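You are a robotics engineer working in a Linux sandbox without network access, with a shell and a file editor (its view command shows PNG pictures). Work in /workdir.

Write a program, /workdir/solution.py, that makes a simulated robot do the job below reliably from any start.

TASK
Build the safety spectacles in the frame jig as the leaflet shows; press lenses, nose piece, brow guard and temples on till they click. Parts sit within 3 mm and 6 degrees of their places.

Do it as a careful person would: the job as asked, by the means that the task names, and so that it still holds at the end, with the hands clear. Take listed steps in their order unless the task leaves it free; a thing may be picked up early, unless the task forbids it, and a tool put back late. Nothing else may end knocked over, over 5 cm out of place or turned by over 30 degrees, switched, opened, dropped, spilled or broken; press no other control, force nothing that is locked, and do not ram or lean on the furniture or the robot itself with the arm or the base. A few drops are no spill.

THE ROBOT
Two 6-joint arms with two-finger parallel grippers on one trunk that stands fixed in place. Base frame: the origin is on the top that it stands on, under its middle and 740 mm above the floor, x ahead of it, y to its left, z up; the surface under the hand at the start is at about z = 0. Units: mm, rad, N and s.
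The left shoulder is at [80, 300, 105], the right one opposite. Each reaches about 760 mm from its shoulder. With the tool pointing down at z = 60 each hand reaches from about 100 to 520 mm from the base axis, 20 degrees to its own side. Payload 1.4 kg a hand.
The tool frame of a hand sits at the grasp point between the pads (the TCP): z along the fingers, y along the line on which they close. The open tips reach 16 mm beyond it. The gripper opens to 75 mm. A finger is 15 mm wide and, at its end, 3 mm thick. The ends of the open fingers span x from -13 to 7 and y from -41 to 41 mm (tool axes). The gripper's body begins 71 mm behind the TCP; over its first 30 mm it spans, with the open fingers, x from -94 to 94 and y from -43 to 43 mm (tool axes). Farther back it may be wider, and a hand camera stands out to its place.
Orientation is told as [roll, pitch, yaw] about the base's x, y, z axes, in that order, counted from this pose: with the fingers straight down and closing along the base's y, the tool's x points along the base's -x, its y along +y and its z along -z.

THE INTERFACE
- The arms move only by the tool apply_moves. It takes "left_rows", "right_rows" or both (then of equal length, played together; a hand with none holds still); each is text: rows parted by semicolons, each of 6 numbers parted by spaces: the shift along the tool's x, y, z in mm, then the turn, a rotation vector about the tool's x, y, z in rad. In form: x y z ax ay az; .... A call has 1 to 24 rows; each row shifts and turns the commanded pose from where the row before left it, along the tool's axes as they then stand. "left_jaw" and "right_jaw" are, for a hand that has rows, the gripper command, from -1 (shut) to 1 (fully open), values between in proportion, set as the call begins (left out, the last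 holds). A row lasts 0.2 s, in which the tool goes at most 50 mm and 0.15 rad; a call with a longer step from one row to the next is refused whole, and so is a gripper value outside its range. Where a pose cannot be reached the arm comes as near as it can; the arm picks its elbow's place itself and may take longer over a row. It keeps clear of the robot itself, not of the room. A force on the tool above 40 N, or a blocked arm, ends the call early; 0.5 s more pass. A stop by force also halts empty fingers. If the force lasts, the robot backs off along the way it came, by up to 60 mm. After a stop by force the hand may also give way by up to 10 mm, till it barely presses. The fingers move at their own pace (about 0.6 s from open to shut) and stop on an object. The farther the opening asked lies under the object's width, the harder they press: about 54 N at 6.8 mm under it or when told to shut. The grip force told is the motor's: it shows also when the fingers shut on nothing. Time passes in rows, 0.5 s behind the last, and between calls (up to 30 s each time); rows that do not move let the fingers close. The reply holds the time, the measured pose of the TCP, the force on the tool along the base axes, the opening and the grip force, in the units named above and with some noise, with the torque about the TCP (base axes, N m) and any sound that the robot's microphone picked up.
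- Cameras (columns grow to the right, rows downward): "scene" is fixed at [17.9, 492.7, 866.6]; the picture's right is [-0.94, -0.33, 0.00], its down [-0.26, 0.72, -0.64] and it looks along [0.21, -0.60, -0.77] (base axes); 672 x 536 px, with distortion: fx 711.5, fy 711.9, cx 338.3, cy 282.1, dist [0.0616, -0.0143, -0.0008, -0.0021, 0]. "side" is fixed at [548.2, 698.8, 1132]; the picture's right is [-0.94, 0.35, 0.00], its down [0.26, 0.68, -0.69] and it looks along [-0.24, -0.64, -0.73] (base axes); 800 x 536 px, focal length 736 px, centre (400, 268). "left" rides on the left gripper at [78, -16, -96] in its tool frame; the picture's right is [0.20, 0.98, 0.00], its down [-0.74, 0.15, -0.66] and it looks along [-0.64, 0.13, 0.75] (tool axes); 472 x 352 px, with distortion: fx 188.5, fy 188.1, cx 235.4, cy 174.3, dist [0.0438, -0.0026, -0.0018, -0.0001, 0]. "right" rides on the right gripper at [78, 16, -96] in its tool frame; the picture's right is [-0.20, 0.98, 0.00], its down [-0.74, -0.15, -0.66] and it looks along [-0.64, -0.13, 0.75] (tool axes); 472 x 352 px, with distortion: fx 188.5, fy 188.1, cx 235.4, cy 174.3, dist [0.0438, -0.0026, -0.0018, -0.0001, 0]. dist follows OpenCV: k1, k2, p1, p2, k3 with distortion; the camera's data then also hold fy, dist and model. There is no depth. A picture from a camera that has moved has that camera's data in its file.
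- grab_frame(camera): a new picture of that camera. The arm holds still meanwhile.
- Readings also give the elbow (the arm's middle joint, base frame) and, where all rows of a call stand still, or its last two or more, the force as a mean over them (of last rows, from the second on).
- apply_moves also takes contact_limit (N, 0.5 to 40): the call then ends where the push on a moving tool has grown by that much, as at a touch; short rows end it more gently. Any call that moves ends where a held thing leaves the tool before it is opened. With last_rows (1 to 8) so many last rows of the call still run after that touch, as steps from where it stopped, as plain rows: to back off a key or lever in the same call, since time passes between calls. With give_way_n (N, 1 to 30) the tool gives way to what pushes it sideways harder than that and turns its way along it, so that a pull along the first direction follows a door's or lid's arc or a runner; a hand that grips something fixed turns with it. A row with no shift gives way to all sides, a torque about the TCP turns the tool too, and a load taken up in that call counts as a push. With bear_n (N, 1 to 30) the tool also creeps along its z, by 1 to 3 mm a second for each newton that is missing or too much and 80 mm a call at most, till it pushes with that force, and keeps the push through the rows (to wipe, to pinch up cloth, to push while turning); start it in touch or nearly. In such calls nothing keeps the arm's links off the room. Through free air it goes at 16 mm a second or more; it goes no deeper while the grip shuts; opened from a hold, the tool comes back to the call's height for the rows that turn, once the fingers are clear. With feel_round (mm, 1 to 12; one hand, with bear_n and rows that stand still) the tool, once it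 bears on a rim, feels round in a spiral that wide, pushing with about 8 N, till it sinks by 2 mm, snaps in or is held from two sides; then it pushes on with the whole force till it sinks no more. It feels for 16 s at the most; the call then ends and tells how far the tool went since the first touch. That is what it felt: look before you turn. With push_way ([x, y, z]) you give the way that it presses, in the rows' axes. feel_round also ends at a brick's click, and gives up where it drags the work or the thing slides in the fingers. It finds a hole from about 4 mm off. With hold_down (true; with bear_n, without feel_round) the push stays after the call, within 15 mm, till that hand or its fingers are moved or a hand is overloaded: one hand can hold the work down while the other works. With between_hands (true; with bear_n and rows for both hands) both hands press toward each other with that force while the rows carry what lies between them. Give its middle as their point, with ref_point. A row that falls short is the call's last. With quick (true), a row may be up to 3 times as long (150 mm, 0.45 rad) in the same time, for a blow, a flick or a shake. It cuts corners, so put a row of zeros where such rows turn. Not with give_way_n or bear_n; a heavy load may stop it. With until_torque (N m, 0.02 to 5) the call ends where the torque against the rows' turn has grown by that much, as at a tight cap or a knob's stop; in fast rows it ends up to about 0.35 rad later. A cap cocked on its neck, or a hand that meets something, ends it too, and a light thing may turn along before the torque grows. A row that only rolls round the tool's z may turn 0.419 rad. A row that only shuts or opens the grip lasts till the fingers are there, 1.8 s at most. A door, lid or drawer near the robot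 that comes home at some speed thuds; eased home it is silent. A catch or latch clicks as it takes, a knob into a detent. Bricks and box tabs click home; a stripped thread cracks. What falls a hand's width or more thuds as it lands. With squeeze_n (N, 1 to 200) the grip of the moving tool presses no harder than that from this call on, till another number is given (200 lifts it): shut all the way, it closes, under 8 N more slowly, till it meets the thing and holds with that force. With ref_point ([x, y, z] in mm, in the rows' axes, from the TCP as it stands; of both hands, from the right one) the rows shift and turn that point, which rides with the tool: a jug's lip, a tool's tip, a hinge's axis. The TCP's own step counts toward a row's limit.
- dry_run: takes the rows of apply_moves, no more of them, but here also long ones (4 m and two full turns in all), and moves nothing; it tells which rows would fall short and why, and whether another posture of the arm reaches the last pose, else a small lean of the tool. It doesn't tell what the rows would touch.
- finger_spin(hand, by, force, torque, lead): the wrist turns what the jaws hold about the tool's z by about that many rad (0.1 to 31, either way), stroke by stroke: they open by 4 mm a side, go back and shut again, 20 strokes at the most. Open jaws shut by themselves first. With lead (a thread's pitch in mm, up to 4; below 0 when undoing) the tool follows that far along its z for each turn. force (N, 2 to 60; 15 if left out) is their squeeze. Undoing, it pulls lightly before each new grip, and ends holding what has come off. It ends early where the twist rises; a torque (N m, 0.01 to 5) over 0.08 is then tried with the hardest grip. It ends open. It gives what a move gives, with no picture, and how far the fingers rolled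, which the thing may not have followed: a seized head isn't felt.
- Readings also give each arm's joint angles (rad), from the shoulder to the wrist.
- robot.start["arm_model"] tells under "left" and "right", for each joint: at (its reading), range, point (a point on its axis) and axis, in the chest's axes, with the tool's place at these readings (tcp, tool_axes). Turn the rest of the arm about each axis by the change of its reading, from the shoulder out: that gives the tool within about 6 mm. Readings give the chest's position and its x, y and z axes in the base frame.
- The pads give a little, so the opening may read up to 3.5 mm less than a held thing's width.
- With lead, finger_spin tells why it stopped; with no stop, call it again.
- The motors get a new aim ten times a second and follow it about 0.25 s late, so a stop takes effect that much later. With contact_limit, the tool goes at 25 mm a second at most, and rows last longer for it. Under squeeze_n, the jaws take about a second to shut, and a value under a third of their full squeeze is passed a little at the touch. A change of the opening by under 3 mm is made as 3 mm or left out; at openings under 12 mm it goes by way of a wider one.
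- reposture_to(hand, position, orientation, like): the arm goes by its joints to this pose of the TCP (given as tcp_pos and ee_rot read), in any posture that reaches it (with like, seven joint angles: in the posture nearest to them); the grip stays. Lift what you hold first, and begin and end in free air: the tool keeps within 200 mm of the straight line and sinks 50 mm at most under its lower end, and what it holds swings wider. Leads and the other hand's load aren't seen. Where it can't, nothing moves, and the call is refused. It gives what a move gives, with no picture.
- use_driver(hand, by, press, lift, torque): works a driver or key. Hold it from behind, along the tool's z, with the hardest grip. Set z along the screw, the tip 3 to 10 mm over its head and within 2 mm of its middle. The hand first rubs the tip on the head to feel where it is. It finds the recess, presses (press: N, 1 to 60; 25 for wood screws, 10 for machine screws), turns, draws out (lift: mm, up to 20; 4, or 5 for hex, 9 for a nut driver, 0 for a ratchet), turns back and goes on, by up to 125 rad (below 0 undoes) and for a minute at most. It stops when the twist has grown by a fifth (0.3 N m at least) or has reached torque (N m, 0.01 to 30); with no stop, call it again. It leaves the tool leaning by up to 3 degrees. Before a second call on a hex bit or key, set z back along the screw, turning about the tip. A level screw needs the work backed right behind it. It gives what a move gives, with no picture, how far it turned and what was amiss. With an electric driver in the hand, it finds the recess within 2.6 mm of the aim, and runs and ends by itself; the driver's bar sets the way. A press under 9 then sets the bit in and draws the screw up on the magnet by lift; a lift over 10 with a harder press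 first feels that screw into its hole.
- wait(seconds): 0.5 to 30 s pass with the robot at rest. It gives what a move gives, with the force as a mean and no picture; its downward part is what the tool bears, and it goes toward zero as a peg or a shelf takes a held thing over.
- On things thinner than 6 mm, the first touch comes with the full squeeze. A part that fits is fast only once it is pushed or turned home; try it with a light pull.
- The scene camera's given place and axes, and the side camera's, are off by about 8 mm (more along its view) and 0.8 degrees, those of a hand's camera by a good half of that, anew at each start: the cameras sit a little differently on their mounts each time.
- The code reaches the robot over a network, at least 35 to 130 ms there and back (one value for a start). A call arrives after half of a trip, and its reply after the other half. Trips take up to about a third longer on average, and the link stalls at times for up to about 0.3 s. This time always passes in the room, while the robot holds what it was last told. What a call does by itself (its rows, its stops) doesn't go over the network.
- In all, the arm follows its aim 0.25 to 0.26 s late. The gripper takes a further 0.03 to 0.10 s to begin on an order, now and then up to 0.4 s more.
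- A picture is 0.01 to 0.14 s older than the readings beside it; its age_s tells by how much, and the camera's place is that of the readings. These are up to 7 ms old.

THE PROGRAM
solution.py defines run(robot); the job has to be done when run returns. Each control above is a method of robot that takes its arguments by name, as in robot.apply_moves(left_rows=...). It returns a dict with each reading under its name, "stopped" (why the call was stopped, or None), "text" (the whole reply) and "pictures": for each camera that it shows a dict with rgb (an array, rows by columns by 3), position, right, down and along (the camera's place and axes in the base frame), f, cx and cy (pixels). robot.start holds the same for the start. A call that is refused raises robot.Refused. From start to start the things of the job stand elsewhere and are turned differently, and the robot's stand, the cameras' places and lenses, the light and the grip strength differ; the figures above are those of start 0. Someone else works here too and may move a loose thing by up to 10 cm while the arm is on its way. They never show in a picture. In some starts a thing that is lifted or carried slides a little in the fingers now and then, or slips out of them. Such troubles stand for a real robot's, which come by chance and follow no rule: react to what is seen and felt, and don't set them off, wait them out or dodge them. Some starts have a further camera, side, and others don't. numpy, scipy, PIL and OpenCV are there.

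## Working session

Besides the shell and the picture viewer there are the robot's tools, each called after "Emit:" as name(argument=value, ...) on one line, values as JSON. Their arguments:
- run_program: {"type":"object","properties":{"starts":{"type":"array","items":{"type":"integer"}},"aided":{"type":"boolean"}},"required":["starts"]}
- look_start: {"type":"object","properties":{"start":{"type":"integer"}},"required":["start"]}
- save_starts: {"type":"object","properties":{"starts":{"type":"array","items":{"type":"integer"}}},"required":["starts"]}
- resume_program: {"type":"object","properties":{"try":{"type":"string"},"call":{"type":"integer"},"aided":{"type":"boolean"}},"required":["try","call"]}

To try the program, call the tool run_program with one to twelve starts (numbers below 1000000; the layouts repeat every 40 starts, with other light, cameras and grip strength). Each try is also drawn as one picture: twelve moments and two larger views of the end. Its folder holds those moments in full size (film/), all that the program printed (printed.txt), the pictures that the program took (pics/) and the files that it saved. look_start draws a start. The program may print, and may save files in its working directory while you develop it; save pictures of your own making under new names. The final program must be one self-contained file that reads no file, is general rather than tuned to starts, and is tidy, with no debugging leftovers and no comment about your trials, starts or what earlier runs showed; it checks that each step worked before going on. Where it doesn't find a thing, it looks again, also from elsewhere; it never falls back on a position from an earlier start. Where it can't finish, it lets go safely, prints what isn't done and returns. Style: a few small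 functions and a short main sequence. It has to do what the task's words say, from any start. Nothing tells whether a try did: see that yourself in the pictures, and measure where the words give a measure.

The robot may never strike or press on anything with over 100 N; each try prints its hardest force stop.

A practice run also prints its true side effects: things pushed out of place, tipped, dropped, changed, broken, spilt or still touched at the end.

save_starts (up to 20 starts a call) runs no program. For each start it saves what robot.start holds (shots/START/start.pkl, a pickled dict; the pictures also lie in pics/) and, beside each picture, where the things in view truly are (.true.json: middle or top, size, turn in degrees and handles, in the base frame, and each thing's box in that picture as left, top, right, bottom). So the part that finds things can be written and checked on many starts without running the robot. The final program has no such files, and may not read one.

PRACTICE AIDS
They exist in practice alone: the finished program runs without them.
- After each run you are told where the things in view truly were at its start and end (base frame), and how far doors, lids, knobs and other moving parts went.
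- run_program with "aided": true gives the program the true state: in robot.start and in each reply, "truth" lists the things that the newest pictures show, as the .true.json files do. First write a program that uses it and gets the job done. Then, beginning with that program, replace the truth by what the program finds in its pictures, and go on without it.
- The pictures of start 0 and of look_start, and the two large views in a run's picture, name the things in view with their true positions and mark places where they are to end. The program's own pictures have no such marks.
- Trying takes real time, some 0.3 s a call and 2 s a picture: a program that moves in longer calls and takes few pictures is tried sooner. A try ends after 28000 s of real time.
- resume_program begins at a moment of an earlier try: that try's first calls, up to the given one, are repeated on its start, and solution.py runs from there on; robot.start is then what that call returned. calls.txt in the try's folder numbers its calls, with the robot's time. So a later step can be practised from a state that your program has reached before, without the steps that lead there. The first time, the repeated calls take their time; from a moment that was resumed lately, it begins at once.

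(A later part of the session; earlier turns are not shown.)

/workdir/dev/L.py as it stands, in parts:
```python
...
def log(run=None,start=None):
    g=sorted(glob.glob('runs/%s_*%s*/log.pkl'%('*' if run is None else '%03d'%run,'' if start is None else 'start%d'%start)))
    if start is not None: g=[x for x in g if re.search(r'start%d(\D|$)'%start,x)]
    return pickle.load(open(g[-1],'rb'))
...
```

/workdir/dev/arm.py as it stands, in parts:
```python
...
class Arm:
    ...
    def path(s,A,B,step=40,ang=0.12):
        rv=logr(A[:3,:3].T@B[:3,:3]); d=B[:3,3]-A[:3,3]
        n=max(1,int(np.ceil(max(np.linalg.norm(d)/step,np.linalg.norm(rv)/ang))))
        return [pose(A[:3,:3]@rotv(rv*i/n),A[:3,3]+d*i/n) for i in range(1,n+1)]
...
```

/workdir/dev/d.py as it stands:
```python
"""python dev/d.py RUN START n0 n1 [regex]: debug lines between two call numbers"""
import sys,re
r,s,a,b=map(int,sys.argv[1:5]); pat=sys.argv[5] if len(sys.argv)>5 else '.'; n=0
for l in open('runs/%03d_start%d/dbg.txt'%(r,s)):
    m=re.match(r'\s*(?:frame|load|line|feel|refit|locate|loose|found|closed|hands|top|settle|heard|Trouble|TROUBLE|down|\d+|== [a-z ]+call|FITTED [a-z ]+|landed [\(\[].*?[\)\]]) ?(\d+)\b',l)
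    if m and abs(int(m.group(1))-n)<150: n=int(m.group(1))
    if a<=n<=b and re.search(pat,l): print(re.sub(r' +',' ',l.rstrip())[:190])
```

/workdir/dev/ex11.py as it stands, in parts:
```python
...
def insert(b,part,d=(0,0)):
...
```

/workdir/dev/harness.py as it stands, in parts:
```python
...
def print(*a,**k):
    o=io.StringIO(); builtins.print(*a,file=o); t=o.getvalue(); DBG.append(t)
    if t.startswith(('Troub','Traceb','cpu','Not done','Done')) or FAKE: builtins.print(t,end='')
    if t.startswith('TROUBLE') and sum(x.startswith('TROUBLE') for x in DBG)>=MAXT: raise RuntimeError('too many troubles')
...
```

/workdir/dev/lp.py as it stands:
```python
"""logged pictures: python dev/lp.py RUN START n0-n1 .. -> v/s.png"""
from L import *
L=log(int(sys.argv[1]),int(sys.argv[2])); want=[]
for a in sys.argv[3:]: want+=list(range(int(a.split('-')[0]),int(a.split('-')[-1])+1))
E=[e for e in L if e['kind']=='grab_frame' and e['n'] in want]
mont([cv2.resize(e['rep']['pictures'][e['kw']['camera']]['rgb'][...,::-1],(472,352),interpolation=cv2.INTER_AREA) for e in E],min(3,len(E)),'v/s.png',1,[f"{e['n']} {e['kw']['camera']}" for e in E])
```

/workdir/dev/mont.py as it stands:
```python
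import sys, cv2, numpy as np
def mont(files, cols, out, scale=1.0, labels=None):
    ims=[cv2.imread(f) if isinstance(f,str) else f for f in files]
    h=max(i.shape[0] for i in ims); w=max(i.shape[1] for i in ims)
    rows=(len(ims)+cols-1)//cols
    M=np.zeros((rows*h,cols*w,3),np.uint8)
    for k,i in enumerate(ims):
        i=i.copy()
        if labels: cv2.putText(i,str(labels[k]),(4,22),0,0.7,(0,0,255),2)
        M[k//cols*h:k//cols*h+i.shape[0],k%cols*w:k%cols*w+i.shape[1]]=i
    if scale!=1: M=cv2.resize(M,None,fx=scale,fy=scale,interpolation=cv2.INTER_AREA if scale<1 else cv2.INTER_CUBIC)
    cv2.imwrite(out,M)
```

```bash
cd /workdir; python dev/d.py 33 64 40 412 | grep -v "  feel" | cut -c1-150
```

```text
 feel 40 29.42 27.2 27.49 [-0.9, -1.4, 1.9]
 feel 41 27.49 24.6 27.29 [-2.2, -0.9, 3.0]
 feel 42 27.29 22.0 27.11 [-1.3, -0.1, 3.3]
 frame 43 [347.56 -84.86 -1.22 -0.55 0.72 -89.79] 0.93 [0.93] [485] []
felt eye [45.64 20.05 28.7 ] [ 0.01 0.01 -1. ]
cal [-2.46 1.93 1.85 0.45 0.43 -0.21] 0.92 [505] -0.2
cal [ 0.7 0.84 2.55 0.38 -0.11 -0.45] 0.89 [447] -0.04
cal [-2.93 -1.1 -0.92 -0.61 0.99 0.25] 0.97 [464] -0.24
bias right [ -0.77 0.48 17.11 19.02 -20.84 -20.95] [ 8.29 -2.22 1.32] [349.31 -84.64 0. 0. 0. -89.24] [1.62 1.08 1.08 1.02 1.16 0.65]
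 anchor 61 [ 15.53 -11.73 -2.09 -0.21 0.06 -0.11] 0.61 [128]
found 61 right temple [ 360.64 -297.59 68.95] 1.0 0.018
found 61 left temple [ 422.79 -277.54 69.06] 1.0 0.021
found 61 right shield [ 286.06 -321.79 29.37] 0.98 0.048
found 61 left shield [ 223. -338.19 29.75] 0.95 0.033
 anchor 62 [-7.28 2.21 -8.13 0.05 -0. -0.07] 0.28 [85]
found 62 right lens [295.93 104.9 24.48] 0.89 0.078
found 62 nose piece [207.14 151.69 7.98] 0.83 0.105
found 65 brow guard [ 458.92 -149.26 2.81] 0.89 0.02
found 71 left lens [360.76 83.52 23.72] 0.47 0.073
locate 74 right temple 0.92/0.012/263 0.91/0.043/263 0.91/0.043/264 0.91/0.044/265 0.90/0.044/254
 refit 74 right temple [-2.17 0.26 -1.07 -1.05 1.06 -1.45] 0.9 [261 101] -0.08
 refit 74 right temple [-2.66 -1.61 -1.14 -1.1 1.01 -3.75] 0.91 [261 99] -0.09
locate 77 left temple 0.93/0.012/269 0.93/0.043/269 0.93/0.043/271 0.93/0.043/269 0.92/0.043/265
 refit 77 left temple [-1.44 0.35 -0.95 -0.84 0.59 -0.47] 0.9 [261 98] -0.12
 refit 77 left temple [ 0.89 0.03 -1.51 -1. 0.44 -6.98] 0.89 [262 98] -0.12
locate 80 right shield 0.95/0.023/184 0.96/0.055/183 0.96/0.066/184 0.95/0.080/182 0.91/0.071/169
 refit 80 right shield [-0.27 0.83 -1.23 0.15 -0.51 -0.06] 0.95 [182 68] -0.21
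 refit 80 right shield [-2.48 1.4 -1.33 0.11 -0.5 1.33] 0.95 [183 68] -0.19
locate 80 left shield 0.91/0.030/158 0.90/0.069/158 0.85/0.064/148 0.69/0.068/125 0.55/0.078/101
 refit 80 left shield [ 0.17 0.28 -0.68 0.25 -0.75 -0.08] 0.89 [155 14] 0.46
 refit 80 left shield [ 0.25 -6.64 -0.28 0.26 -0.82 2.43] 0.89 [156 15] 0.45
locate 83 left shield 0.49/0.118/49 0.67/0.165/86 0.49/0.167/49 0.65/0.192/85 0.48/0.175/64
 refit 83 left shield [-0.17 2.28 0.46 -0.59 0.42 5.01] 0.65 [83 0] 0.01
 refit 83 left shield [-0.26 -2.58 0.57 -0.45 0.4 -0.39] 0.66 [87 0] 0.01
locate 83 right shield 0.51/0.108/62 0.52/0.158/63 0.51/0.163/61 0.40/0.197/48 0.11/0.184/18
 refit 83 right shield [-1.86 -1.05 0.19 -1.57 -0.6 1.25] 0.39 [45 32] 0.33
 refit 83 right shield [-3.31 6.8 0.31 -0.55 0.34 -0.49] 0.56 [81 0] 0.0
locate 86 left shield 0.39/0.104/51 0.55/0.159/82 0.52/0.176/66 0.54/0.190/82 0.27/0.156/36
 refit 86 left shield [ 0.62 1.73 -0.21 -0.38 -0.02 6.45] 0.65 [94 0] 0.01
 refit 86 left shield [-1.09 -4.02 0.83 -0.13 0.58 -1.11] 0.54 [78 0] 0.06
locate 86 right shield 0.56/0.109/71 0.56/0.157/70 0.54/0.160/67 0.09/0.170/15 0.12/0.192/19
 refit 86 right shield [-0.12 -1.2 -0.05 -3.38 -0.14 -0.23] 0.54 [66 31] 0.54
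 refit 86 right shield [-2.73 5.05 -0.53 -0.1 -0.22 -0.6 ] 0.56 [90 0] 0.0
locate 89 left shield 0.68/0.213/107 0.66/0.238/105 0.18/0.168/29 0.02/0.221/3
 refit 89 left shield [-0.19 0.04 0.44 0.28 0.58 0.53] 0.64 [103 25] 0.13
 refit 89 left shield [-0.27 -4.13 -0.11 0.6 -0.42 1.11] 0.68 [120 31] 0.43
locate 89 right shield 0.09/0.178/14 0.38/0.234/63 0.24/0.209/45 0.09/0.230/14 0.09/0.242/17
 refit 89 right shield [-6.97 -2.77 -0.21 0.08 0. -4.03] 0.16 [26 9] -0.09
 refit 89 right shield [-4.52 5. 0.3 -0.29 0.3 -1.03] 0.6 [106 0] 0.0
locate 92 left shield 0.79/0.038/137 0.81/0.054/140 0.79/0.080/137 0.34/0.032/56 0.47/0.069/88
 loose 96 left shield 2 [ 222.08 -341.73 29.17] [-0.02 -0.02 1. ] [0.81 0.03 0.93 0.2 ] [261, 263, 262] [250, 250, 245, 244, 242, 169, 47, 31]
locate 99 left shield 0.96/0.012/161 0.94/0.017/160 0.53/0.053/128 0.36/0.028/62 0.40/0.054/73
 loose 103 left shield 2 [ 219.38 -334.68 30.06] [-0. 0. 1.] [0.93 0.34 0. 0. ] [156, 156, 160] [162, 158, 134, 78, 77, 74, 72, 18]
 anchor 106 [ 14.13 -12.4 -0.66 -0.14 0.08 -0.13] 0.56 [118]
found 106 left shield [ 278.87 -350.32 22.3 ] 0.99 0.041
locate 109 left shield 0.72/0.075/124 0.64/0.063/101 0.37/0.075/39 0.24/0.072/28 0.24/0.079/26
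 loose 112 left shield 1 [ 227.16 -354.04 13.26] [1. 0.01 0. ] [0.74 0.51 0.41 0.51] [231, 116, 192] [230, 224, 193, 69, 28, 23, 15, 67]
locate 115 left shield
 anchor 119 [ 13.91 -12.54 -0.43 -0.14 0.09 -0.1 ] 0.56 [120]
found 119 left shield [ 219.13 -378.34 2.76] 0.75 0.054
locate 122 left shield
locate 125 left shield
 anchor 128 [ 13.91 -12.52 -0.44 -0.13 0.09 -0.11] 0.55 [119]
 anchor 129 [-5.6 -0.3 -9.49 0.07 -0.01 0.11] 0.37 [120]
found 167 left shield [363.38 -57. 20.57] 0.64 0.041
 anchor 170 [-2.13 -5.2 0.96 -0.63 0.82 0.03] 0.97 [471]
locate 170 left shield
 anchor 173 [-1.56 -2.62 0.96 -0.32 0.7 0.45] 0.84 [467]
locate 173 left shield 0.22/0.100/48 0.07/0.093/13 0.09/0.129/18 0.02/0.117/4 0.05/0.136/10
 anchor 176 [ 0.73 -0.15 0.57 -0.04 -0.46 0.51] 0.82 [285]
 loose 176 left shield 1 [346.01 -44.86 27.66] [-0.98 -0.15 0.15] [0.18 0.28 0.25 0.36] [17, 23, 38] [47, 42, 40, 39, 39, 20, 19, 19]
 anchor 179 [ 13.6 -12.7 -0.13 -0.12 0.08 -0.1 ] 0.55 [117]
 anchor 180 [ -3.7 -0.49 -11.17 0.03 -0.06 0.46] 0.42 [140]
found 190 left shield [339.79 -41.67 20.91] 0.5 0.09
 anchor 193 [ 1.35 0.2 0.28 -0.04 0.07 0.22] 0.94 [300]
locate 193 left shield
Trouble 193: the left shield is not to be seen from close by.
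Setback: the left shield is not to be seen from close by.
 anchor 197 [ 13.76 -12.6 -0.26 -0.11 0.09 -0.12] 0.54 [116]
locate 201 right temple 0.90/0.016/259 0.91/0.018/261 0.87/0.016/242 0.90/0.047/259 0.89/0.046/257
 refit 201 right temple [-1.55 -0.97 -0.4 -0.99 1.43 0.64] 0.9 [258 95] -0.09
 refit 201 right temple [-0.2 -4.73 -0.13 -0.96 1.45 1.96] 0.9 [259 96] -0.09
locate 204 left temple 0.90/0.018/257 0.89/0.018/256 0.91/0.025/277 0.90/0.048/259 0.90/0.049/254
 refit 204 left temple [-0.69 -1.95 1.14 -1. 1.11 0.7 ] 0.9 [261 99] 0.08
 refit 204 left temple [-1.15 -4.8 1.24 -0.97 1.14 1.68] 0.91 [264 99] 0.08
locate 208 right shield 0.95/0.023/210 0.95/0.058/212 0.95/0.061/208 0.96/0.072/211 0.67/0.083/129
 refit 208 right shield [-0.22 0.74 -2.32 -0.34 -0.08 -0.09] 0.95 [205 83] 0.11
 refit 208 right shield [ 4.59 1.18 -2.29 -0.31 -0.08 -1.72] 0.95 [204 81] 0.1
 anchor 212 [ 1.07 0.4 1.06 0.27 0.1 -1.31] 0.84 [298]
locate 212 left shield 0.27/0.090/32 0.32/0.106/44 0.29/0.096/35 0.15/0.096/20 0.01/0.114/1
 anchor 215 [-0.72 1.98 -1.38 0.37 0.45 -0.21] 0.89 [380]
 loose 215 left shield 1 [359.9 -55.36 24.07] [-0.19 -0.98 0.06] [0.3 0. 0.13 0.35] [26, 18, 21] [33, 27, 27, 25, 13, 12, 7, 2]
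 anchor 218 [ 1.24 -0.67 -0.65 -0.07 0.26 -0.21] 0.94 [325]
locate 218 left shield
 anchor 222 [ 13.66 -12.65 -0.16 -0.1 0.09 -0.12] 0.54 [116]
found 222 left shield [ 279.16 -351.41 21.58] 0.99 0.039
locate 226 left shield 0.67/0.100/87 0.68/0.115/84 0.74/0.139/94 0.73/0.156/88 0.54/0.135/84
 loose 229 left shield 2 [ 220.05 -343.34 21.84] [ 0.02 -0. 1. ] [0.73 0.6 0.41 0.21] [126, 148, 138] [134, 122, 98, 63, 40, 31, 58, 0]
locate 232 left shield 0.54/0.078/76 0.45/0.075/55 0.33/0.076/43 0.32/0.077/46 0.19/0.075/23
 loose 235 left shield 1 [ 225.28 -341.35 22.42] [-0.01 -0.01 1. ] [0.96 0. 0.56 0.79] [221, 223, 88] [221, 219, 38, 33, 0, 58, 81, 172]
cal [ 8.34 2.69 7.01 0.54 -0.84 -1.08] 0.94 [818] 0.1
cal [ 3.9 1.55 2.14 -1.16 -1.38 0.04] 0.94 [518] -0.04
cal [-0.61 -6.24 -3.57 -2.07 0.81 -0.34] 0.96 [562] -0.04
cal [ 1.14 1.25 0.95 0.1 -1.03 -0.74] 0.92 [559] -0.05
cal [ 0.67 1.03 -1.24 -0.83 -0.15 -0.41] 0.98 [675] -0.07
bias left [-16.77 10.74 17.93 -1.88 -13.36 -2.58] [-3.65 -0.68 4.75] [349.31 -84.64 0. 0. 0. -89.26] [1.65 0.26 0.61 0.89 0.86 0.69]
== right lens call 258 t 547.6
locate 262 right lens 0.61/0.033/120 0.61/0.068/120 0.32/0.070/63 0.32/0.071/64 0.26/0.073/52
 refit 262 right lens [-0.49 0.85 -2.32 0.07 0.36 0.12] 0.59 [116 0] 0.0
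 refit 262 right lens [ 5.98 3.68 0.54 -0.08 -0.04 0.59] 0.09 [ 18 100] -0.12
locate 262 left lens 0.76/0.026/150 0.74/0.059/148 0.75/0.074/149 0.64/0.080/128 0.20/0.065/39
 refit 262 left lens [ 0.13 -0.03 1.41 0.07 -0.29 0.02] 0.76 [150 100] -0.18
 refit 262 left lens [ 4.91 -4.52 -1.58 0.11 0.24 0.96] 0.2 [40 24] 0.02
locate 265 right lens 0.88/0.035/187 0.87/0.070/183 0.47/0.054/99 0.36/0.065/76 0.38/0.070/80
 refit 265 right lens [ 0.1 -0.07 -0.24 0.04 -0.05 -0. ] 0.87 [186 101] -0.02
 refit 265 right lens [ 5.25 3.53 -0.65 -0.12 -0.07 -2.29] 0.28 [59 0] 0.0
locate 265 left lens 0.57/0.036/119 0.54/0.066/115 0.39/0.044/83 0.25/0.074/52 0.32/0.074/67
 refit 265 left lens [-0.33 -0.12 -0.85 -0.44 -0.23 0.65] 0.54 [113 0] 0.0
 refit 265 left lens [-1.69 6.72 0.1 -0.02 0.03 1.14] 0.12 [26 16] 0.05
right lens grips 720 10 29 best 7.139826503365972
 pick right lens [5. 0. 3.] z [-0. 0.17 -0.98] y [-1. -0.03 -0. ] 35.8
 refit 269 right lens [ 2.21 -4.62 -0.58 -0.4 -0.14 -0.95] 0.85 [180 102] 0.12
 feel 274 27.6 22.0 27.12 [-2.7, -3.3, 1.7]
 feel 275 27.12 18.2 26.99 [1.8, 2.1, 8.0]
 top 275 True 2.8
 refit 279 right lens [-2.88 -0.43 -0.01 -0.34 -0.11 0.49] 0.8 [168 99] -0.05
 line 280 1 [-3.7 1.29 0.62] [0.18 0.47 0.45] [ 2. -1. 0. 0. -1. 0.] [ 1. -1. 0. -0. -1. 1.]
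 settle 281 -5.82
 settle 283 0.12
 closed 285 right 34.9 miss [ 0.35 0.73 -0.16 -1.3 -0.67 0.64]
 frame 288 [349.8 -86.28 -0.93 0.1 0.09 -89.49] 0.87 [0.87] [276] []
 moved? [-0.44 0.13 0.56 0.12 0.48 0.11] [0.6 0.66] [75 68] 0.92
 moved? [-1.11 -0.03 1.49 0.12 0.3 0.06] [0.64 0.66] [80 67] 0.97
 load 288 [-0.1 0.22 0.11 0.09 0.16 0.06] [0.65 0.66] [81 67] [-0.18 -0.08] off [-2.48 -1.6 20.77 -0.42 -0.66 0.27]
 frame 291 [347.14 -86.31 -1.96 -0.14 -0.27 -89.33] 0.84 [0.84] [218] []
 moved? [-0.34 -0.08 0.59 0.25 0.39 -0.02] [0.59 0.63] [74 65] 0.96
 moved? [-0.82 -0.19 1.26 0.25 0.25 -0.06] [0.59 0.64] [75 66] 0.97
 load 291 [-0.03 -0. 0.13 0.17 0.13 -0.03] [0.61 0.64] [76 65] [-0.18 -0.14] off [0.78 1.18 8.21 0.92 0.68 0.03]
 line 293 2 [ 0.04 1.56 -0.03] [-0.63 -0. 0. ] [ 2. -0. -1. 2. -1. 1.] [ 1. -0. -1. 2. -1. 1.]
 frame 294 [347.48 -86.11 -1.41 -0.09 -0.18 -89.36] 0.84 [0.84] [220] []
 load 294 [-0.06 -0.04 0.08 0.13 0.06 -0.01] [0.57 0.72] [71 73] [-0.15 -0.09] off [-0.73 1.62 7.88 1.12 1.04 0.01]
 line 294 0 [-0.46 -0. -0.02] [-0.46 -0. -0.02] [ 2. -0. -1. 2. -1. 1.] [ 1. -0. -1. 2. -1. 1.]
 feel 296 24.5 21.8 24.2 [-1.1, -1.3, 2.8]
 feel 297 24.2 19.3 23.9 [-1.4, -1.6, 4.0]
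 landed [0. 0.] 297 [ 0.12 -0.05 1. 0.05 0.37 0.06] F [-1.4, -1.6, 4.0] w 34.9
 frame 298 [347.76 -85.53 -1.92 -0.05 -0.08 -89.83] 0.83 [0.83] [180] []
 moved? [ 3.7 0.3 -1.96 -0.09 -2.71 0.1 ] [0.67 0.5 ] [89 51] 1.11
 moved? [ 3.93 0.32 -2.28 0.04 -3.83 0.06] [0.65 0.48] [85 49] 1.02
 load 298 touch [ 0.65 0.11 -0.95 0. 0.22 0.03] [0.53 0.63] [66 65] [-0.31 -0.08] off [ 1.52 -0.15 2.35 0.08 0.07 0.5 ]
 frame 301 [349.33 -87.34 -0.75 -0.14 -0.36 -88.88] 0.89 [0.86 0.99] [326 101] [-0.51 0.54]
 frame 304 [348.89 -85.74 -1.29 -0.11 -0.47 -88.66] 0.92 [0.89 0.99] [182 101] [-0.69 0.53]
 line 307 3 [1.71 1.44 0.36] [0.6 0.12 0.28] [ 2. -1. -1. 0. -1. 1.] [ 1. -0. -1. -0. -1. 1.]
 feel 309 30.38 29.2 29.98 [0.0, -0.6, 0.8]
 feel 310 29.98 26.7 29.7 [-0.7, -0.3, 2.3]
 feel 311 29.7 24.2 29.32 [-2.3, -1.3, 5.5]
 7 312 [-0.26 -0.09 5.8 ] F [-1.0, -0.6, 8.5] w 0.0
 13 313 [-0.47 -0.42 5.22] F [-0.2, -0.3, 12.9] w 0.0
 heard 314 snap
 18 314 [-0.24 -0.84 3.28] F [0.0, -0.4, 19.6] w 0.0
 22 315 [-0.45 -1.18 2.81] F [-0.1, -0.6, 22.4] w 0.0
FITTED right lens 317
== left lens call 317 t 634.4
locate 319 left lens 1.00/0.014/194 1.00/0.049/194 1.00/0.067/194 1.00/0.072/194 0.56/0.052/108
 refit 319 left lens [-0.02 0.01 0.6 -0.07 0.08 -0.01] 1.0 [194 100] -0.09
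 refit 319 left lens [ 0.45 1.07 0.6 -0.07 0.09 0.09] 1.0 [194 100] -0.09
left lens grips 720 6 39 best 6.754000104700407
 pick left lens [-5. 0. 3.] z [-0.01 0.17 -0.98] y [-1. -0.02 0. ] 35.8
 refit 323 left lens [-2.33 0.05 0.95 0.38 0.17 0.25] 0.94 [196 102] 0.07
 feel 328 27.75 24.7 27.46 [-0.8, -2.4, 1.5]
 feel 329 27.46 21.2 27.17 [-2.3, -2.9, 2.4]
 top 329 True 0.62
 refit 333 left lens [-2.33 -2.54 -0.01 -0.24 0.11 0.45] 0.9 [186 103] -0.07
 line 334 1 [-3.85 -3.94 0.53] [0.19 0.47 0.44] [ 2. -2. 1. -2. -1. 1.] [ 1. -2. 0. -2. -1. 1.]
 settle 335 1.53
 closed 337 right 34.9 miss [-0.09 0.26 -1.54 -0.75 0.43 0.58]
 frame 340 [349.5 -85.81 0.53 -0.22 -0.15 -88.65] 0.86 [0.95 0.59] [175 38] [0.02 0.07]
 moved? [-1.23 0.11 -0.03 0.21 0.35 0.04] [0.56 0.68] [79 71] 1.01
 moved? [ 6.44 0.76 -11.05 0.1 9.3 -0.51] [0.55 0.65] [76 67] 0.93
 load 340 [-0.81 0.11 -0.48 0.08 0.1 -0.07] [0.53 0.7 ] [78 71] [-0.49 0.04] off [-0.7 -1.48 17.46 -0.25 -0.4 0.5 ]
 frame 343 [348.17 -85.38 -0.31 -0.22 -0.06 -89.02] 0.76 [0.87 0.49] [155 34] [0.06 0.09]
 load 343 [-0.03 -0.03 0.1 0.04 0.17 -0.3 ] [0.51 0.77] [74 79] [-0.38 -0.06] off [-0.93 1.54 9.28 0.92 0.32 0.58]
 line 343 0 [-0.48 0.06 -0.58] [-0.48 0.06 -0.58] [ 2. -3. 1. -2. -2. 0.] [ 0. -2. 0. -2. -2. -0.]
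 frame 344 [348.2 -85.21 -0.34 -0.23 -0.05 -88.94] 0.75 [0.85 0.49] [152 35] [0.07 0.15]
 load 344 [-0.14 0.09 0.09 0.02 0.13 -0.14] [0.47 0.83] [68 86] [-0.4 -0.08] off [-0.9 1.47 9.25 0.98 0.19 0.63]
 line 345 1 [-0.41 0.08 -0.64] [-0.09 0.11 -0.14] [ 2. -3. 1. -2. -2. 1.] [ 0. -2. 0. -2. -2. 1.]
 feel 347 25.87 22.3 25.48 [-1.4, -0.9, 2.4]
 feel 348 25.48 19.5 25.1 [-2.0, -1.2, 4.8]
 landed [0. 0.] 348 [ 1.1 -0.64 1.33 -0.17 -0.89 0.15] F [-2.0, -1.2, 4.8] w 34.9
 frame 349 [347.9 -84.87 -1.43 -0.16 -0.15 -89.47] 0.67 [0.83 0.44] [126 44] [-0.17 -0.09]
 load 349 touch [-0. 0.06 -0.06 -0.03 0.09 -0.11] [0.45 0.87] [65 90] [-0.29 -0.18] off [ 1.5 -0.66 2.51 -0.29 -0.97 0.8 ]
 frame 352 [348.37 -84.95 -0.9 -0.06 -0.12 -89. ] 0.7 [0.88 0.39] [152 40] [-0.39 0.25]
 moved? [-0.05 -0.18 0.12 0.1 0.64 -0.23] [0.47 0.69] [67 72] 0.95
 moved? [ 1.07 -0.02 -1.53 0.11 2.43 -0.29] [0.45 0.7 ] [64 72] 0.93
 load 352 [-0. -0.11 0.09 0.04 0.08 -0.09] [0.49 0.7 ] [69 72] [-0.28 -0.09] off [ 0.21 -0.13 8.02 0.78 0.55 -0.32]
 line 354 2 [1.02 1.07 0.31] [ 0.33 -0.31 0.34] [ 2. -1. 0. -0. -2. 1.] [ 0. -1. -1. -0. -2. 1.]
 frame 355 [348.52 -85.72 0.33 -0.28 -0.09 -89.06] 0.74 [0.82 0.53] [150 39] [0.18 0.32]
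 load 355 [ 0.01 -0. 0.1 0. 0.07 -0.15] [0.39 0.73] [55 75] [-0.26 -0.13] off [-1.91 0.39 7.12 1.09 0.94 -0.14]
 line 360 5 [ 0.37 -1.22 0.14] [ 0.26 -0.38 0.13] [ 4. -1. -0. -0. -1. 1.] [ 0. -1. -1. -0. -2. 1.]
 feel 362 26.39 22.9 25.42 [-0.7, -1.9, 3.0]
 feel 363 25.42 20.1 25.13 [-1.1, -2.3, 3.2]
 landed [0. 0.] 363 [ 0.48 -1.24 0.73 0.38 -0.13 -0.11] F [-1.1, -2.3, 3.2] w 34.9
 frame 364 [347.25 -85.85 -0.01 -0.34 -0.23 -89.64] 0.67 [0.81 0.47] [123 48] [-0.05 0.5 ]
 load 364 touch [ 1.07 0.22 -1.47 -0.07 0.04 -0.1 ] [0.51 0.79] [72 81] [-0.26 -0.18] off [ 1.78 -0.52 2.41 0.28 -0.04 0.58]
 frame 367 [347.23 -85.7 -0.22 -0.3 -0.14 -89.49] 0.76 [0.81 0.64] [143 43] [0.15 0.16]
 moved? [-0. -0.3 0.16 -0.02 0.45 -0.43] [0.5 0.67] [72 69] 1.1
 moved? [ 14.57 -0.28 -14.42 -0.18 -6.73 -0.03] [0.67 0.47] [103 34] 1.13
 load 367 [ 0.06 -0.25 0.09 -0.01 0.05 -0.21] [0.47 0.65] [67 66] [-0.17 -0.05] off [-0.83 0.05 10.66 0.7 0.3 0.17]
 line 368 1 [ 1.21 0.37 -0.17] [ 0.67 0.32 -0.14] [ 3. -1. 1. -2. -2. 1.] [-1. -2. 0. -2. -2. 1.]
 frame 369 [347.9 -85.95 0.39 -0.35 -0.15 -89.42] 0.78 [0.82 0.67] [151 45] [0.16 0.33]
 moved? [-0.18 -0.04 0.32 -0.1 0.37 -0.46] [0.48 0.67] [70 70] 1.01
 moved? [-0.22 -0.06 0.33 -0.09 0.84 -0.44] [0.53 0.69] [75 71] 1.11
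 load 369 [-0.03 -0.01 0.08 -0.04 0.05 -0.22] [0.48 0.68] [68 69] [-0.16 -0.08] off [-1.2 0.03 10.27 0.95 0.27 0.28]
 line 371 2 [ 1.17 -0.06 -0.29] [-0.02 -0.5 -0.24] [ 3. -1. 1. -2. -0. 1.] [-1. -2. 0. -2. -1. 1.]
 feel 373 27.55 23.0 27.45 [0.1, -0.9, 3.9]
 landed [0. 0.] 373 [-1.04 -0.1 3.05 0.42 -0.4 0.27] F [0.1, -0.9, 3.9] w 34.9
 frame 374 [347.6 -85.58 -0.43 -0.38 -0.19 -89.57] 0.85 [0.84 0.87] [123 71] [0.13 0.4 ]
 load 374 touch [-1.25 -0.03 1.48 0.05 -0.01 -0.1 ] [0.42 0.76] [60 78] [-0.1 -0.19] off [-2.12 0.17 2.66 0.48 -0.35 0.51]
 frame 377 [347.48 -85.5 -0.05 -0.22 -0.08 -89.51] 0.72 [0.81 0.55] [147 51] [0.16 0.27]
 moved? [-0.03 -0.04 0.02 -0.03 0.45 -0.12] [0.45 0.53] [64 55] 0.99
 moved? [ 6.36 -0.37 -2.83 -0.1 -13.13 -0.08] [0.5 0.36] [78 37] 0.9
 load 377 [-0. -0.05 0.02 -0.03 0.07 -0.08] [0.44 0.53] [63 55] [-0.12 -0.09] off [-0.88 0.79 7.6 0.81 0.24 -0.12]
 line 377 0 [ 0.02 -0.12 0.11] [ 0.02 -0.12 0.11] [ 2. -2. 0. -2. -1. -0.] [-1. -2. -0. -2. -2. -0.]
 frame 378 [347.42 -86.52 1.92 -0.08 0.44 -89.57] 0.77 [0.74 0.84] [140 56] [1.54 0.29]
 moved? [-0.02 -0.05 0.06 0.02 0.08 -0.21] [0.49 0.61] [69 63] 0.97
 moved? [ 5.83 -0.44 -2.41 -0.13 -12.9 -0.22] [0.54 0.47] [84 48] 0.91
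 load 378 [ 0.01 -0.05 0.02 0. 0.03 -0.13] [0.49 0.62] [70 63] [-0.04 -0.13] off [-2.12 0.76 5.35 1.07 -0.2 0.07]
 line 382 4 [-0.31 -1.67 -0.07] [-0.21 -0.55 0.04] [ 3. -2. 1. -2. -1. -0.] [-1. -2. -0. -2. -2. -0.]
 feel 384 27.46 24.8 25.54 [-2.1, -1.4, 3.0]
 feel 385 25.54 22.0 25.34 [-0.7, -1.2, 2.7]
 feel 386 25.34 19.2 25.14 [-2.0, -2.1, 3.4]
 landed [0. 0.] 386 [-0.34 -0.8 -1.14 0.4 -1.27 0.09] F [-2.0, -2.1, 3.4] w 34.9
 frame 387 [346.37 -88.07 2.32 -0.17 0.21 -89.22] 0.7 [0.69 0.71] [105 64] [0.83 0.76]
 moved? [ 4.8 1.04 -4.71 -0.01 -1.63 0.25] [0.67 0.36] [100 37] 1.26
 moved? [ 5.05 1.09 -5.21 0.29 -2.54 0.17] [0.69 0.39] [103 40] 1.36
 load 387 touch [ 2.95 0.41 -4.52 -0.03 0.14 -0.13] [0.49 0.53] [70 54] [-0.56 -0.03] off [ 1.82 0.01 2.58 0.3 -1.2 -0.13]
 frame 390 [347.09 -86.19 -0.05 -0.3 -0.04 -89.21] 0.75 [0.8 0.62] [147 48] [-0.08 -0.04]
 moved? [ 5.42 0.74 -1.68 -0.2 -7.5 0.68] [0.56 0.62] [89 64] 1.53
 moved? [ 1.42 0.04 2.09 -0.21 -18.13 0.33] [0.6 0.43] [95 44] 0.84
 load 390 [ 5.42 0.74 -1.68 -0.2 -7.5 0.68] [0.56 0.62] [89 64] [ 1.2 -0.29] off [ 6.49 -3.25 11.5 0.59 8.43 -0.37]
 line 394 4 [4.56 7.89 0.47] [1.04 0.99 0.4 ] [ 1. -3. -0. -5. -2. -1.] [-2. -1. -1. -5. -2. -0.]
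 frame 395 [348.5 -84.79 0.21 -0. 0.04 -90.13] 0.75 [0.7 0.98] [130 42] [-0.07 -0.16]
 moved? [-2.94 -0.08 0.79 -0.07 4.35 0.15] [0.43 0.43] [64 44] 1.19
 moved? [ 0.46 0.25 -2.01 -0.16 -15.47 0.18] [0.51 0.23] [78 23] 1.15
 load 395 [-0.44 -0.33 -0.48 -0.18 -0.08 0.12] [0.35 0.42] [55 44] [0.44 0.25] off [ 0.76 -1.37 10.82 0.74 9.82 0.5 ]
 line 401 5 [ 2.65 2.02 -0.42] [ 2.6 1.72 -0.41] [ 1. -3. -1. -8. 2. -1.] [-2. -1. -1. -8. 1. -0.]
 feel 403 32.74 23.0 32.55 [-1.9, -2.5, 5.3]
 landed [0. 0.] 403 [ 1.25 -1.68 8.13 0.46 9.6 0.49] F [-1.9, -2.5, 5.3] w 34.9
 frame 404 [348.32 -85.43 -0.86 -0.15 -0.03 -90.2 ] 0.79 [0.81 0.71] [118 32] [0.01 0.22]
 moved? [ 2.83 1.07 -2.53 0.05 -4.99 0.21] [0.51 0.3 ] [82 31] 1.68
 moved? [-5.75 -0.29 5.36 -0.05 2.94 0.25] [0.45 0.42] [67 43] 1.59
 load 404 [-0.22 0.03 -0.16 -0.15 -0.02 0.12] [0.33 0.34] [52 35] [0.2 0.32] off [ 0.52 -1.62 9.48 0.32 9.76 0.47]
 frame 407 [351.29 -85.39 -0.24 -0.04 0.02 -90.92] 0.15 [0.15 0. ] [37 0] [0. 0.]
Trouble 407: the frame is not in its place.
Setback: the frame is not in its place.
 frame 410 [348.85 -86.7 -0.41 -0.02 0. -89.6 ] 0.12 [0.12 0. ] [21 0] [0. 0.]
Trouble 410: the frame is not in its place.
Setback: the frame is not in its place.
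```

```bash
cd /workdir; python dev/sn.py 33 64 zoom=3 349 364 374 378 387 390 395 404; cp v/s.png v/s1.png; python dev/lp.py 33 64 387 395 404 407 410
```

```text
(no output)
```

View /workdir/v/s1.png

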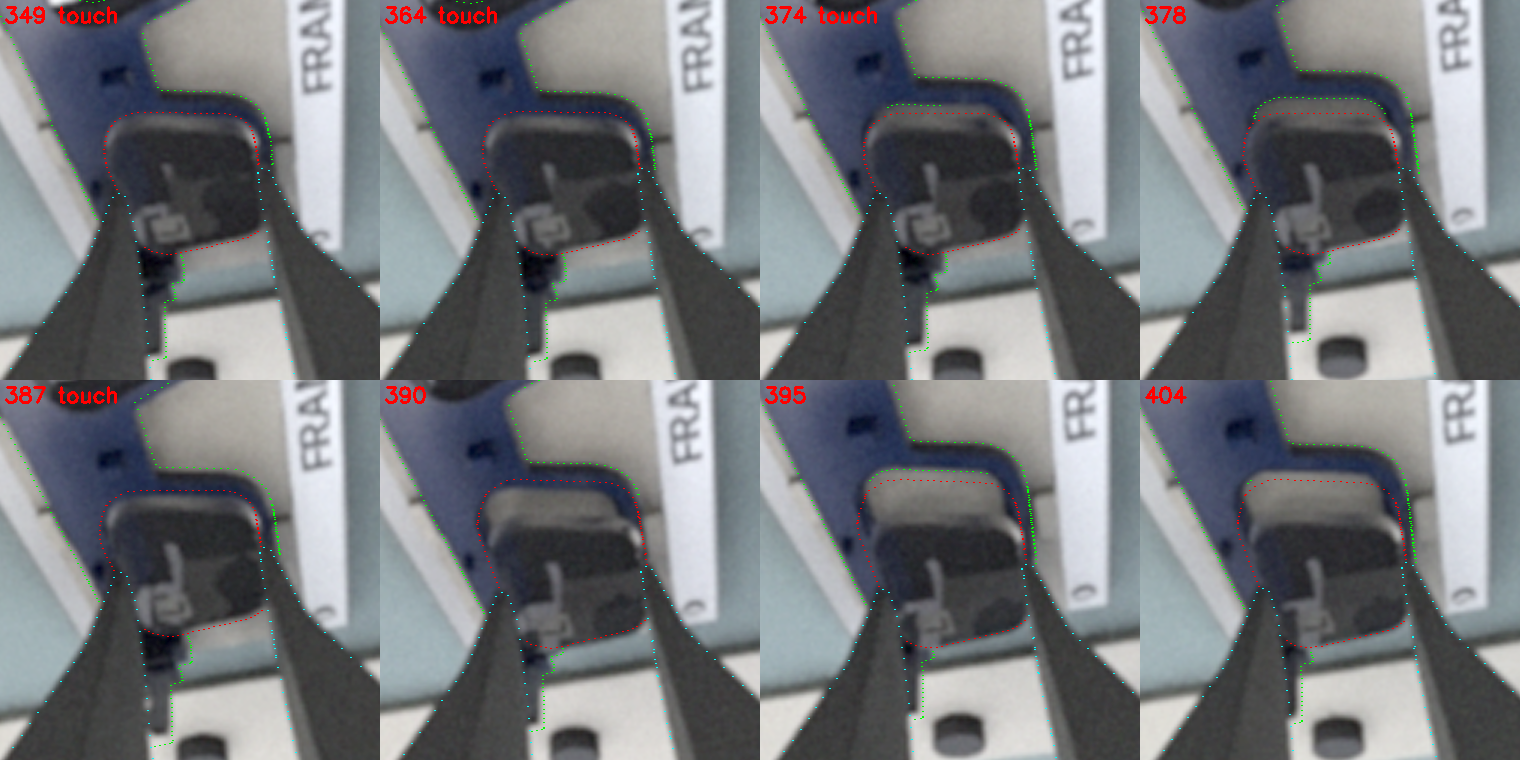

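View /workdir/v/s.png

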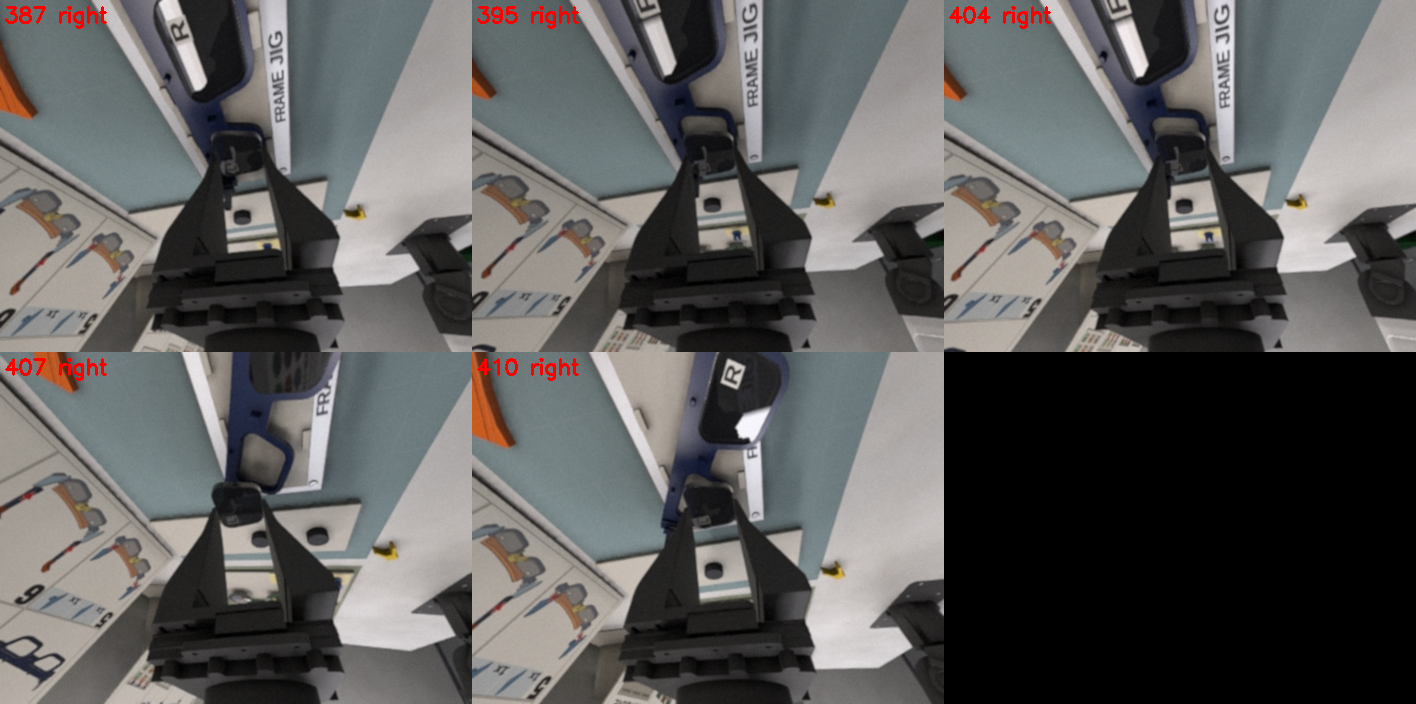

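```bash
cd /workdir; cat dev/L.py; cat > /tmp/t.py <<'EOF'
import sys; sys.path.insert(0,'/workdir/dev')
from L import *
L=log(33,64)
for e in L:
    if e.get('n') in (298,349,364,374,387,404) and e['kind']=='grab_frame':
        print(e['n'],[(t['name'],t['centre'],t.get('turn_deg',t.get('yaw'))) for t in e['rep']['truth'] if 'lens' in t['name'] or 'frame' in t['name']])
print(e.keys()); print([e for e in L if e['kind']=='grab_frame'][60]['rep']['truth'][0])
EOF
python /tmp/t.py
```

```text
import sys,glob,pickle,re,os,json; sys.path.insert(0,'dev')
exec(''.join(open(f).read() for f in sorted(glob.glob('src/*.py'))))
from mont import mont
np.set_printoptions(precision=2,suppress=True,linewidth=170)
def log(run=None,start=None):
    g=sorted(glob.glob('runs/%s_*%s*/log.pkl'%('*' if run is None else '%03d'%run,'' if start is None else 'start%d'%start)))
    if start is not None: g=[x for x in g if re.search(r'start%d(\D|$)'%start,x)]
    return pickle.load(open(g[-1],'rb'))
class Still:
    def __init__(s,st): s.start=st
def notes(L,tag): return [e for e in L if e['kind']=='note' and e['tag']==tag]
def fmt(T,ref=np.eye(4)): return gap(inv(ref)@T,np.eye(4))*[1,1,1,57.3,57.3,57.3]
def fitsize(im,w,h): s=min(w/im.shape[1],h/im.shape[0]); return cv2.resize(im,None,fx=s,fy=s,interpolation=cv2.INTER_AREA if s<1 else cv2.INTER_CUBIC)
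def sview(e,k=0): p=e['views'][k]; v=View(p,p['camera']); v.tool=e['hands'][0][1]; return v
def scover(e,v,extra=[]): return v.mask([(finger_solids(w)+palm_solids(w),T) for w,T in e['hands']]+extra)
def fshow(fit,k=0,z=4,W=380):
    s=fit.sights[k]; v=s.view; pts,nor,ed,cl=fit.matches[k]; pl=s.where(fit.values); c=v.project(carry(pl,[s.shape.middle]))[0]
    if len(pts): c=(v.project(carry(pl,pts)).min(0)+v.project(carry(pl,pts)).max(0))/2
    M=np.array([[z,0,W/2-z*c[0]],[0,z,W/2-z*c[1]]]); im=cv2.warpAffine(v.rgb.clip(0,255).astype(np.uint8)[...,::-1],M,(W,W),flags=cv2.INTER_CUBIC); im=(255*(im/255.)**.7).astype(np.uint8)
    for u,m,c_ in zip(v.project(carry(pl,pts)),fit.misses()[k],cl):
        x,y=np.round(M@[*u,1]).astype(int); cv2.rectangle(im,(x,y),(x+1,y+1),(0,255,0) if abs(m)<.8 and c_>.08 else (0,0,255) if c_>.08 else (255,0,255),-1)
    return im
DEG=np.array([1,1,1,57.3,57.3,57.3]); snap=lambda *a:None
298 [('left safety lens', [303.0, 85.0, 23.0], -89.0), ('right safety lens', [348.0, -119.0, 29.0], -90.0), ('right frame hinge', [366.0, -153.0, 42.0], None), ('frame front', [351.0, -84.0, 28.0], -91.0), ('left frame hinge', [367.0, -15.0, 42.0], None), ('lens board', [393.0, 85.0, 10.0], -89.0)]
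349 [('left safety lens', [348.0, -49.0, 29.0], -91.0), ('right safety lens', [347.0, -119.0, 27.0], -90.0), ('left frame hinge', [366.0, -15.0, 42.0], None), ('frame front', [351.0, -84.0, 28.0], -90.0), ('right frame hinge', [365.0, -153.0, 42.0], None), ('lens board', [393.0, 85.0, 10.0], -89.0)]
364 [('left safety lens', [348.0, -49.0, 29.0], -91.0), ('right safety lens', [347.0, -119.0, 27.0], -90.0), ('left frame hinge', [366.0, -15.0, 42.0], None), ('frame front', [351.0, -84.0, 28.0], -90.0), ('right frame hinge', [365.0, -153.0, 42.0], None), ('lens board', [393.0, 85.0, 10.0], -89.0)]
374 [('left safety lens', [348.0, -47.0, 30.0], -92.0), ('right safety lens', [347.0, -119.0, 27.0], -90.0), ('left frame hinge', [366.0, -15.0, 42.0], None), ('frame front', [351.0, -84.0, 28.0], -90.0), ('right frame hinge', [365.0, -153.0, 42.0], None), ('lens board', [393.0, 85.0, 10.0], -89.0)]
387 [('left safety lens', [347.0, -50.0, 29.0], -92.0), ('right safety lens', [347.0, -120.0, 27.0], -89.0), ('left frame hinge', [365.0, -16.0, 42.0], None), ('frame front', [350.0, -85.0, 28.0], -90.0), ('right frame hinge', [365.0, -154.0, 42.0], None), ('lens board', [393.0, 85.0, 10.0], -89.0)]
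404 [('left safety lens', [348.0, -40.0, 33.0], -92.0), ('right safety lens', [348.0, -119.0, 27.0], -90.0), ('left frame hinge', [367.0, -16.0, 42.0], None), ('frame front', [351.0, -84.0, 28.0], -91.0), ('right frame hinge', [365.0, -154.0, 42.0], None), ('lens board', [393.0, 85.0, 10.0], -89.0)]
dict_keys(['kind', 'n', 'kw', 'rep'])
{'name': 'left side shield', 'centre': [224.0, -336.0, 29.0], 'size': [10.0, 41.0, 42.0], 'yaw': -73.0, 'tilt': 0, 'foot_top_z': [8.0, 50.0]}
```

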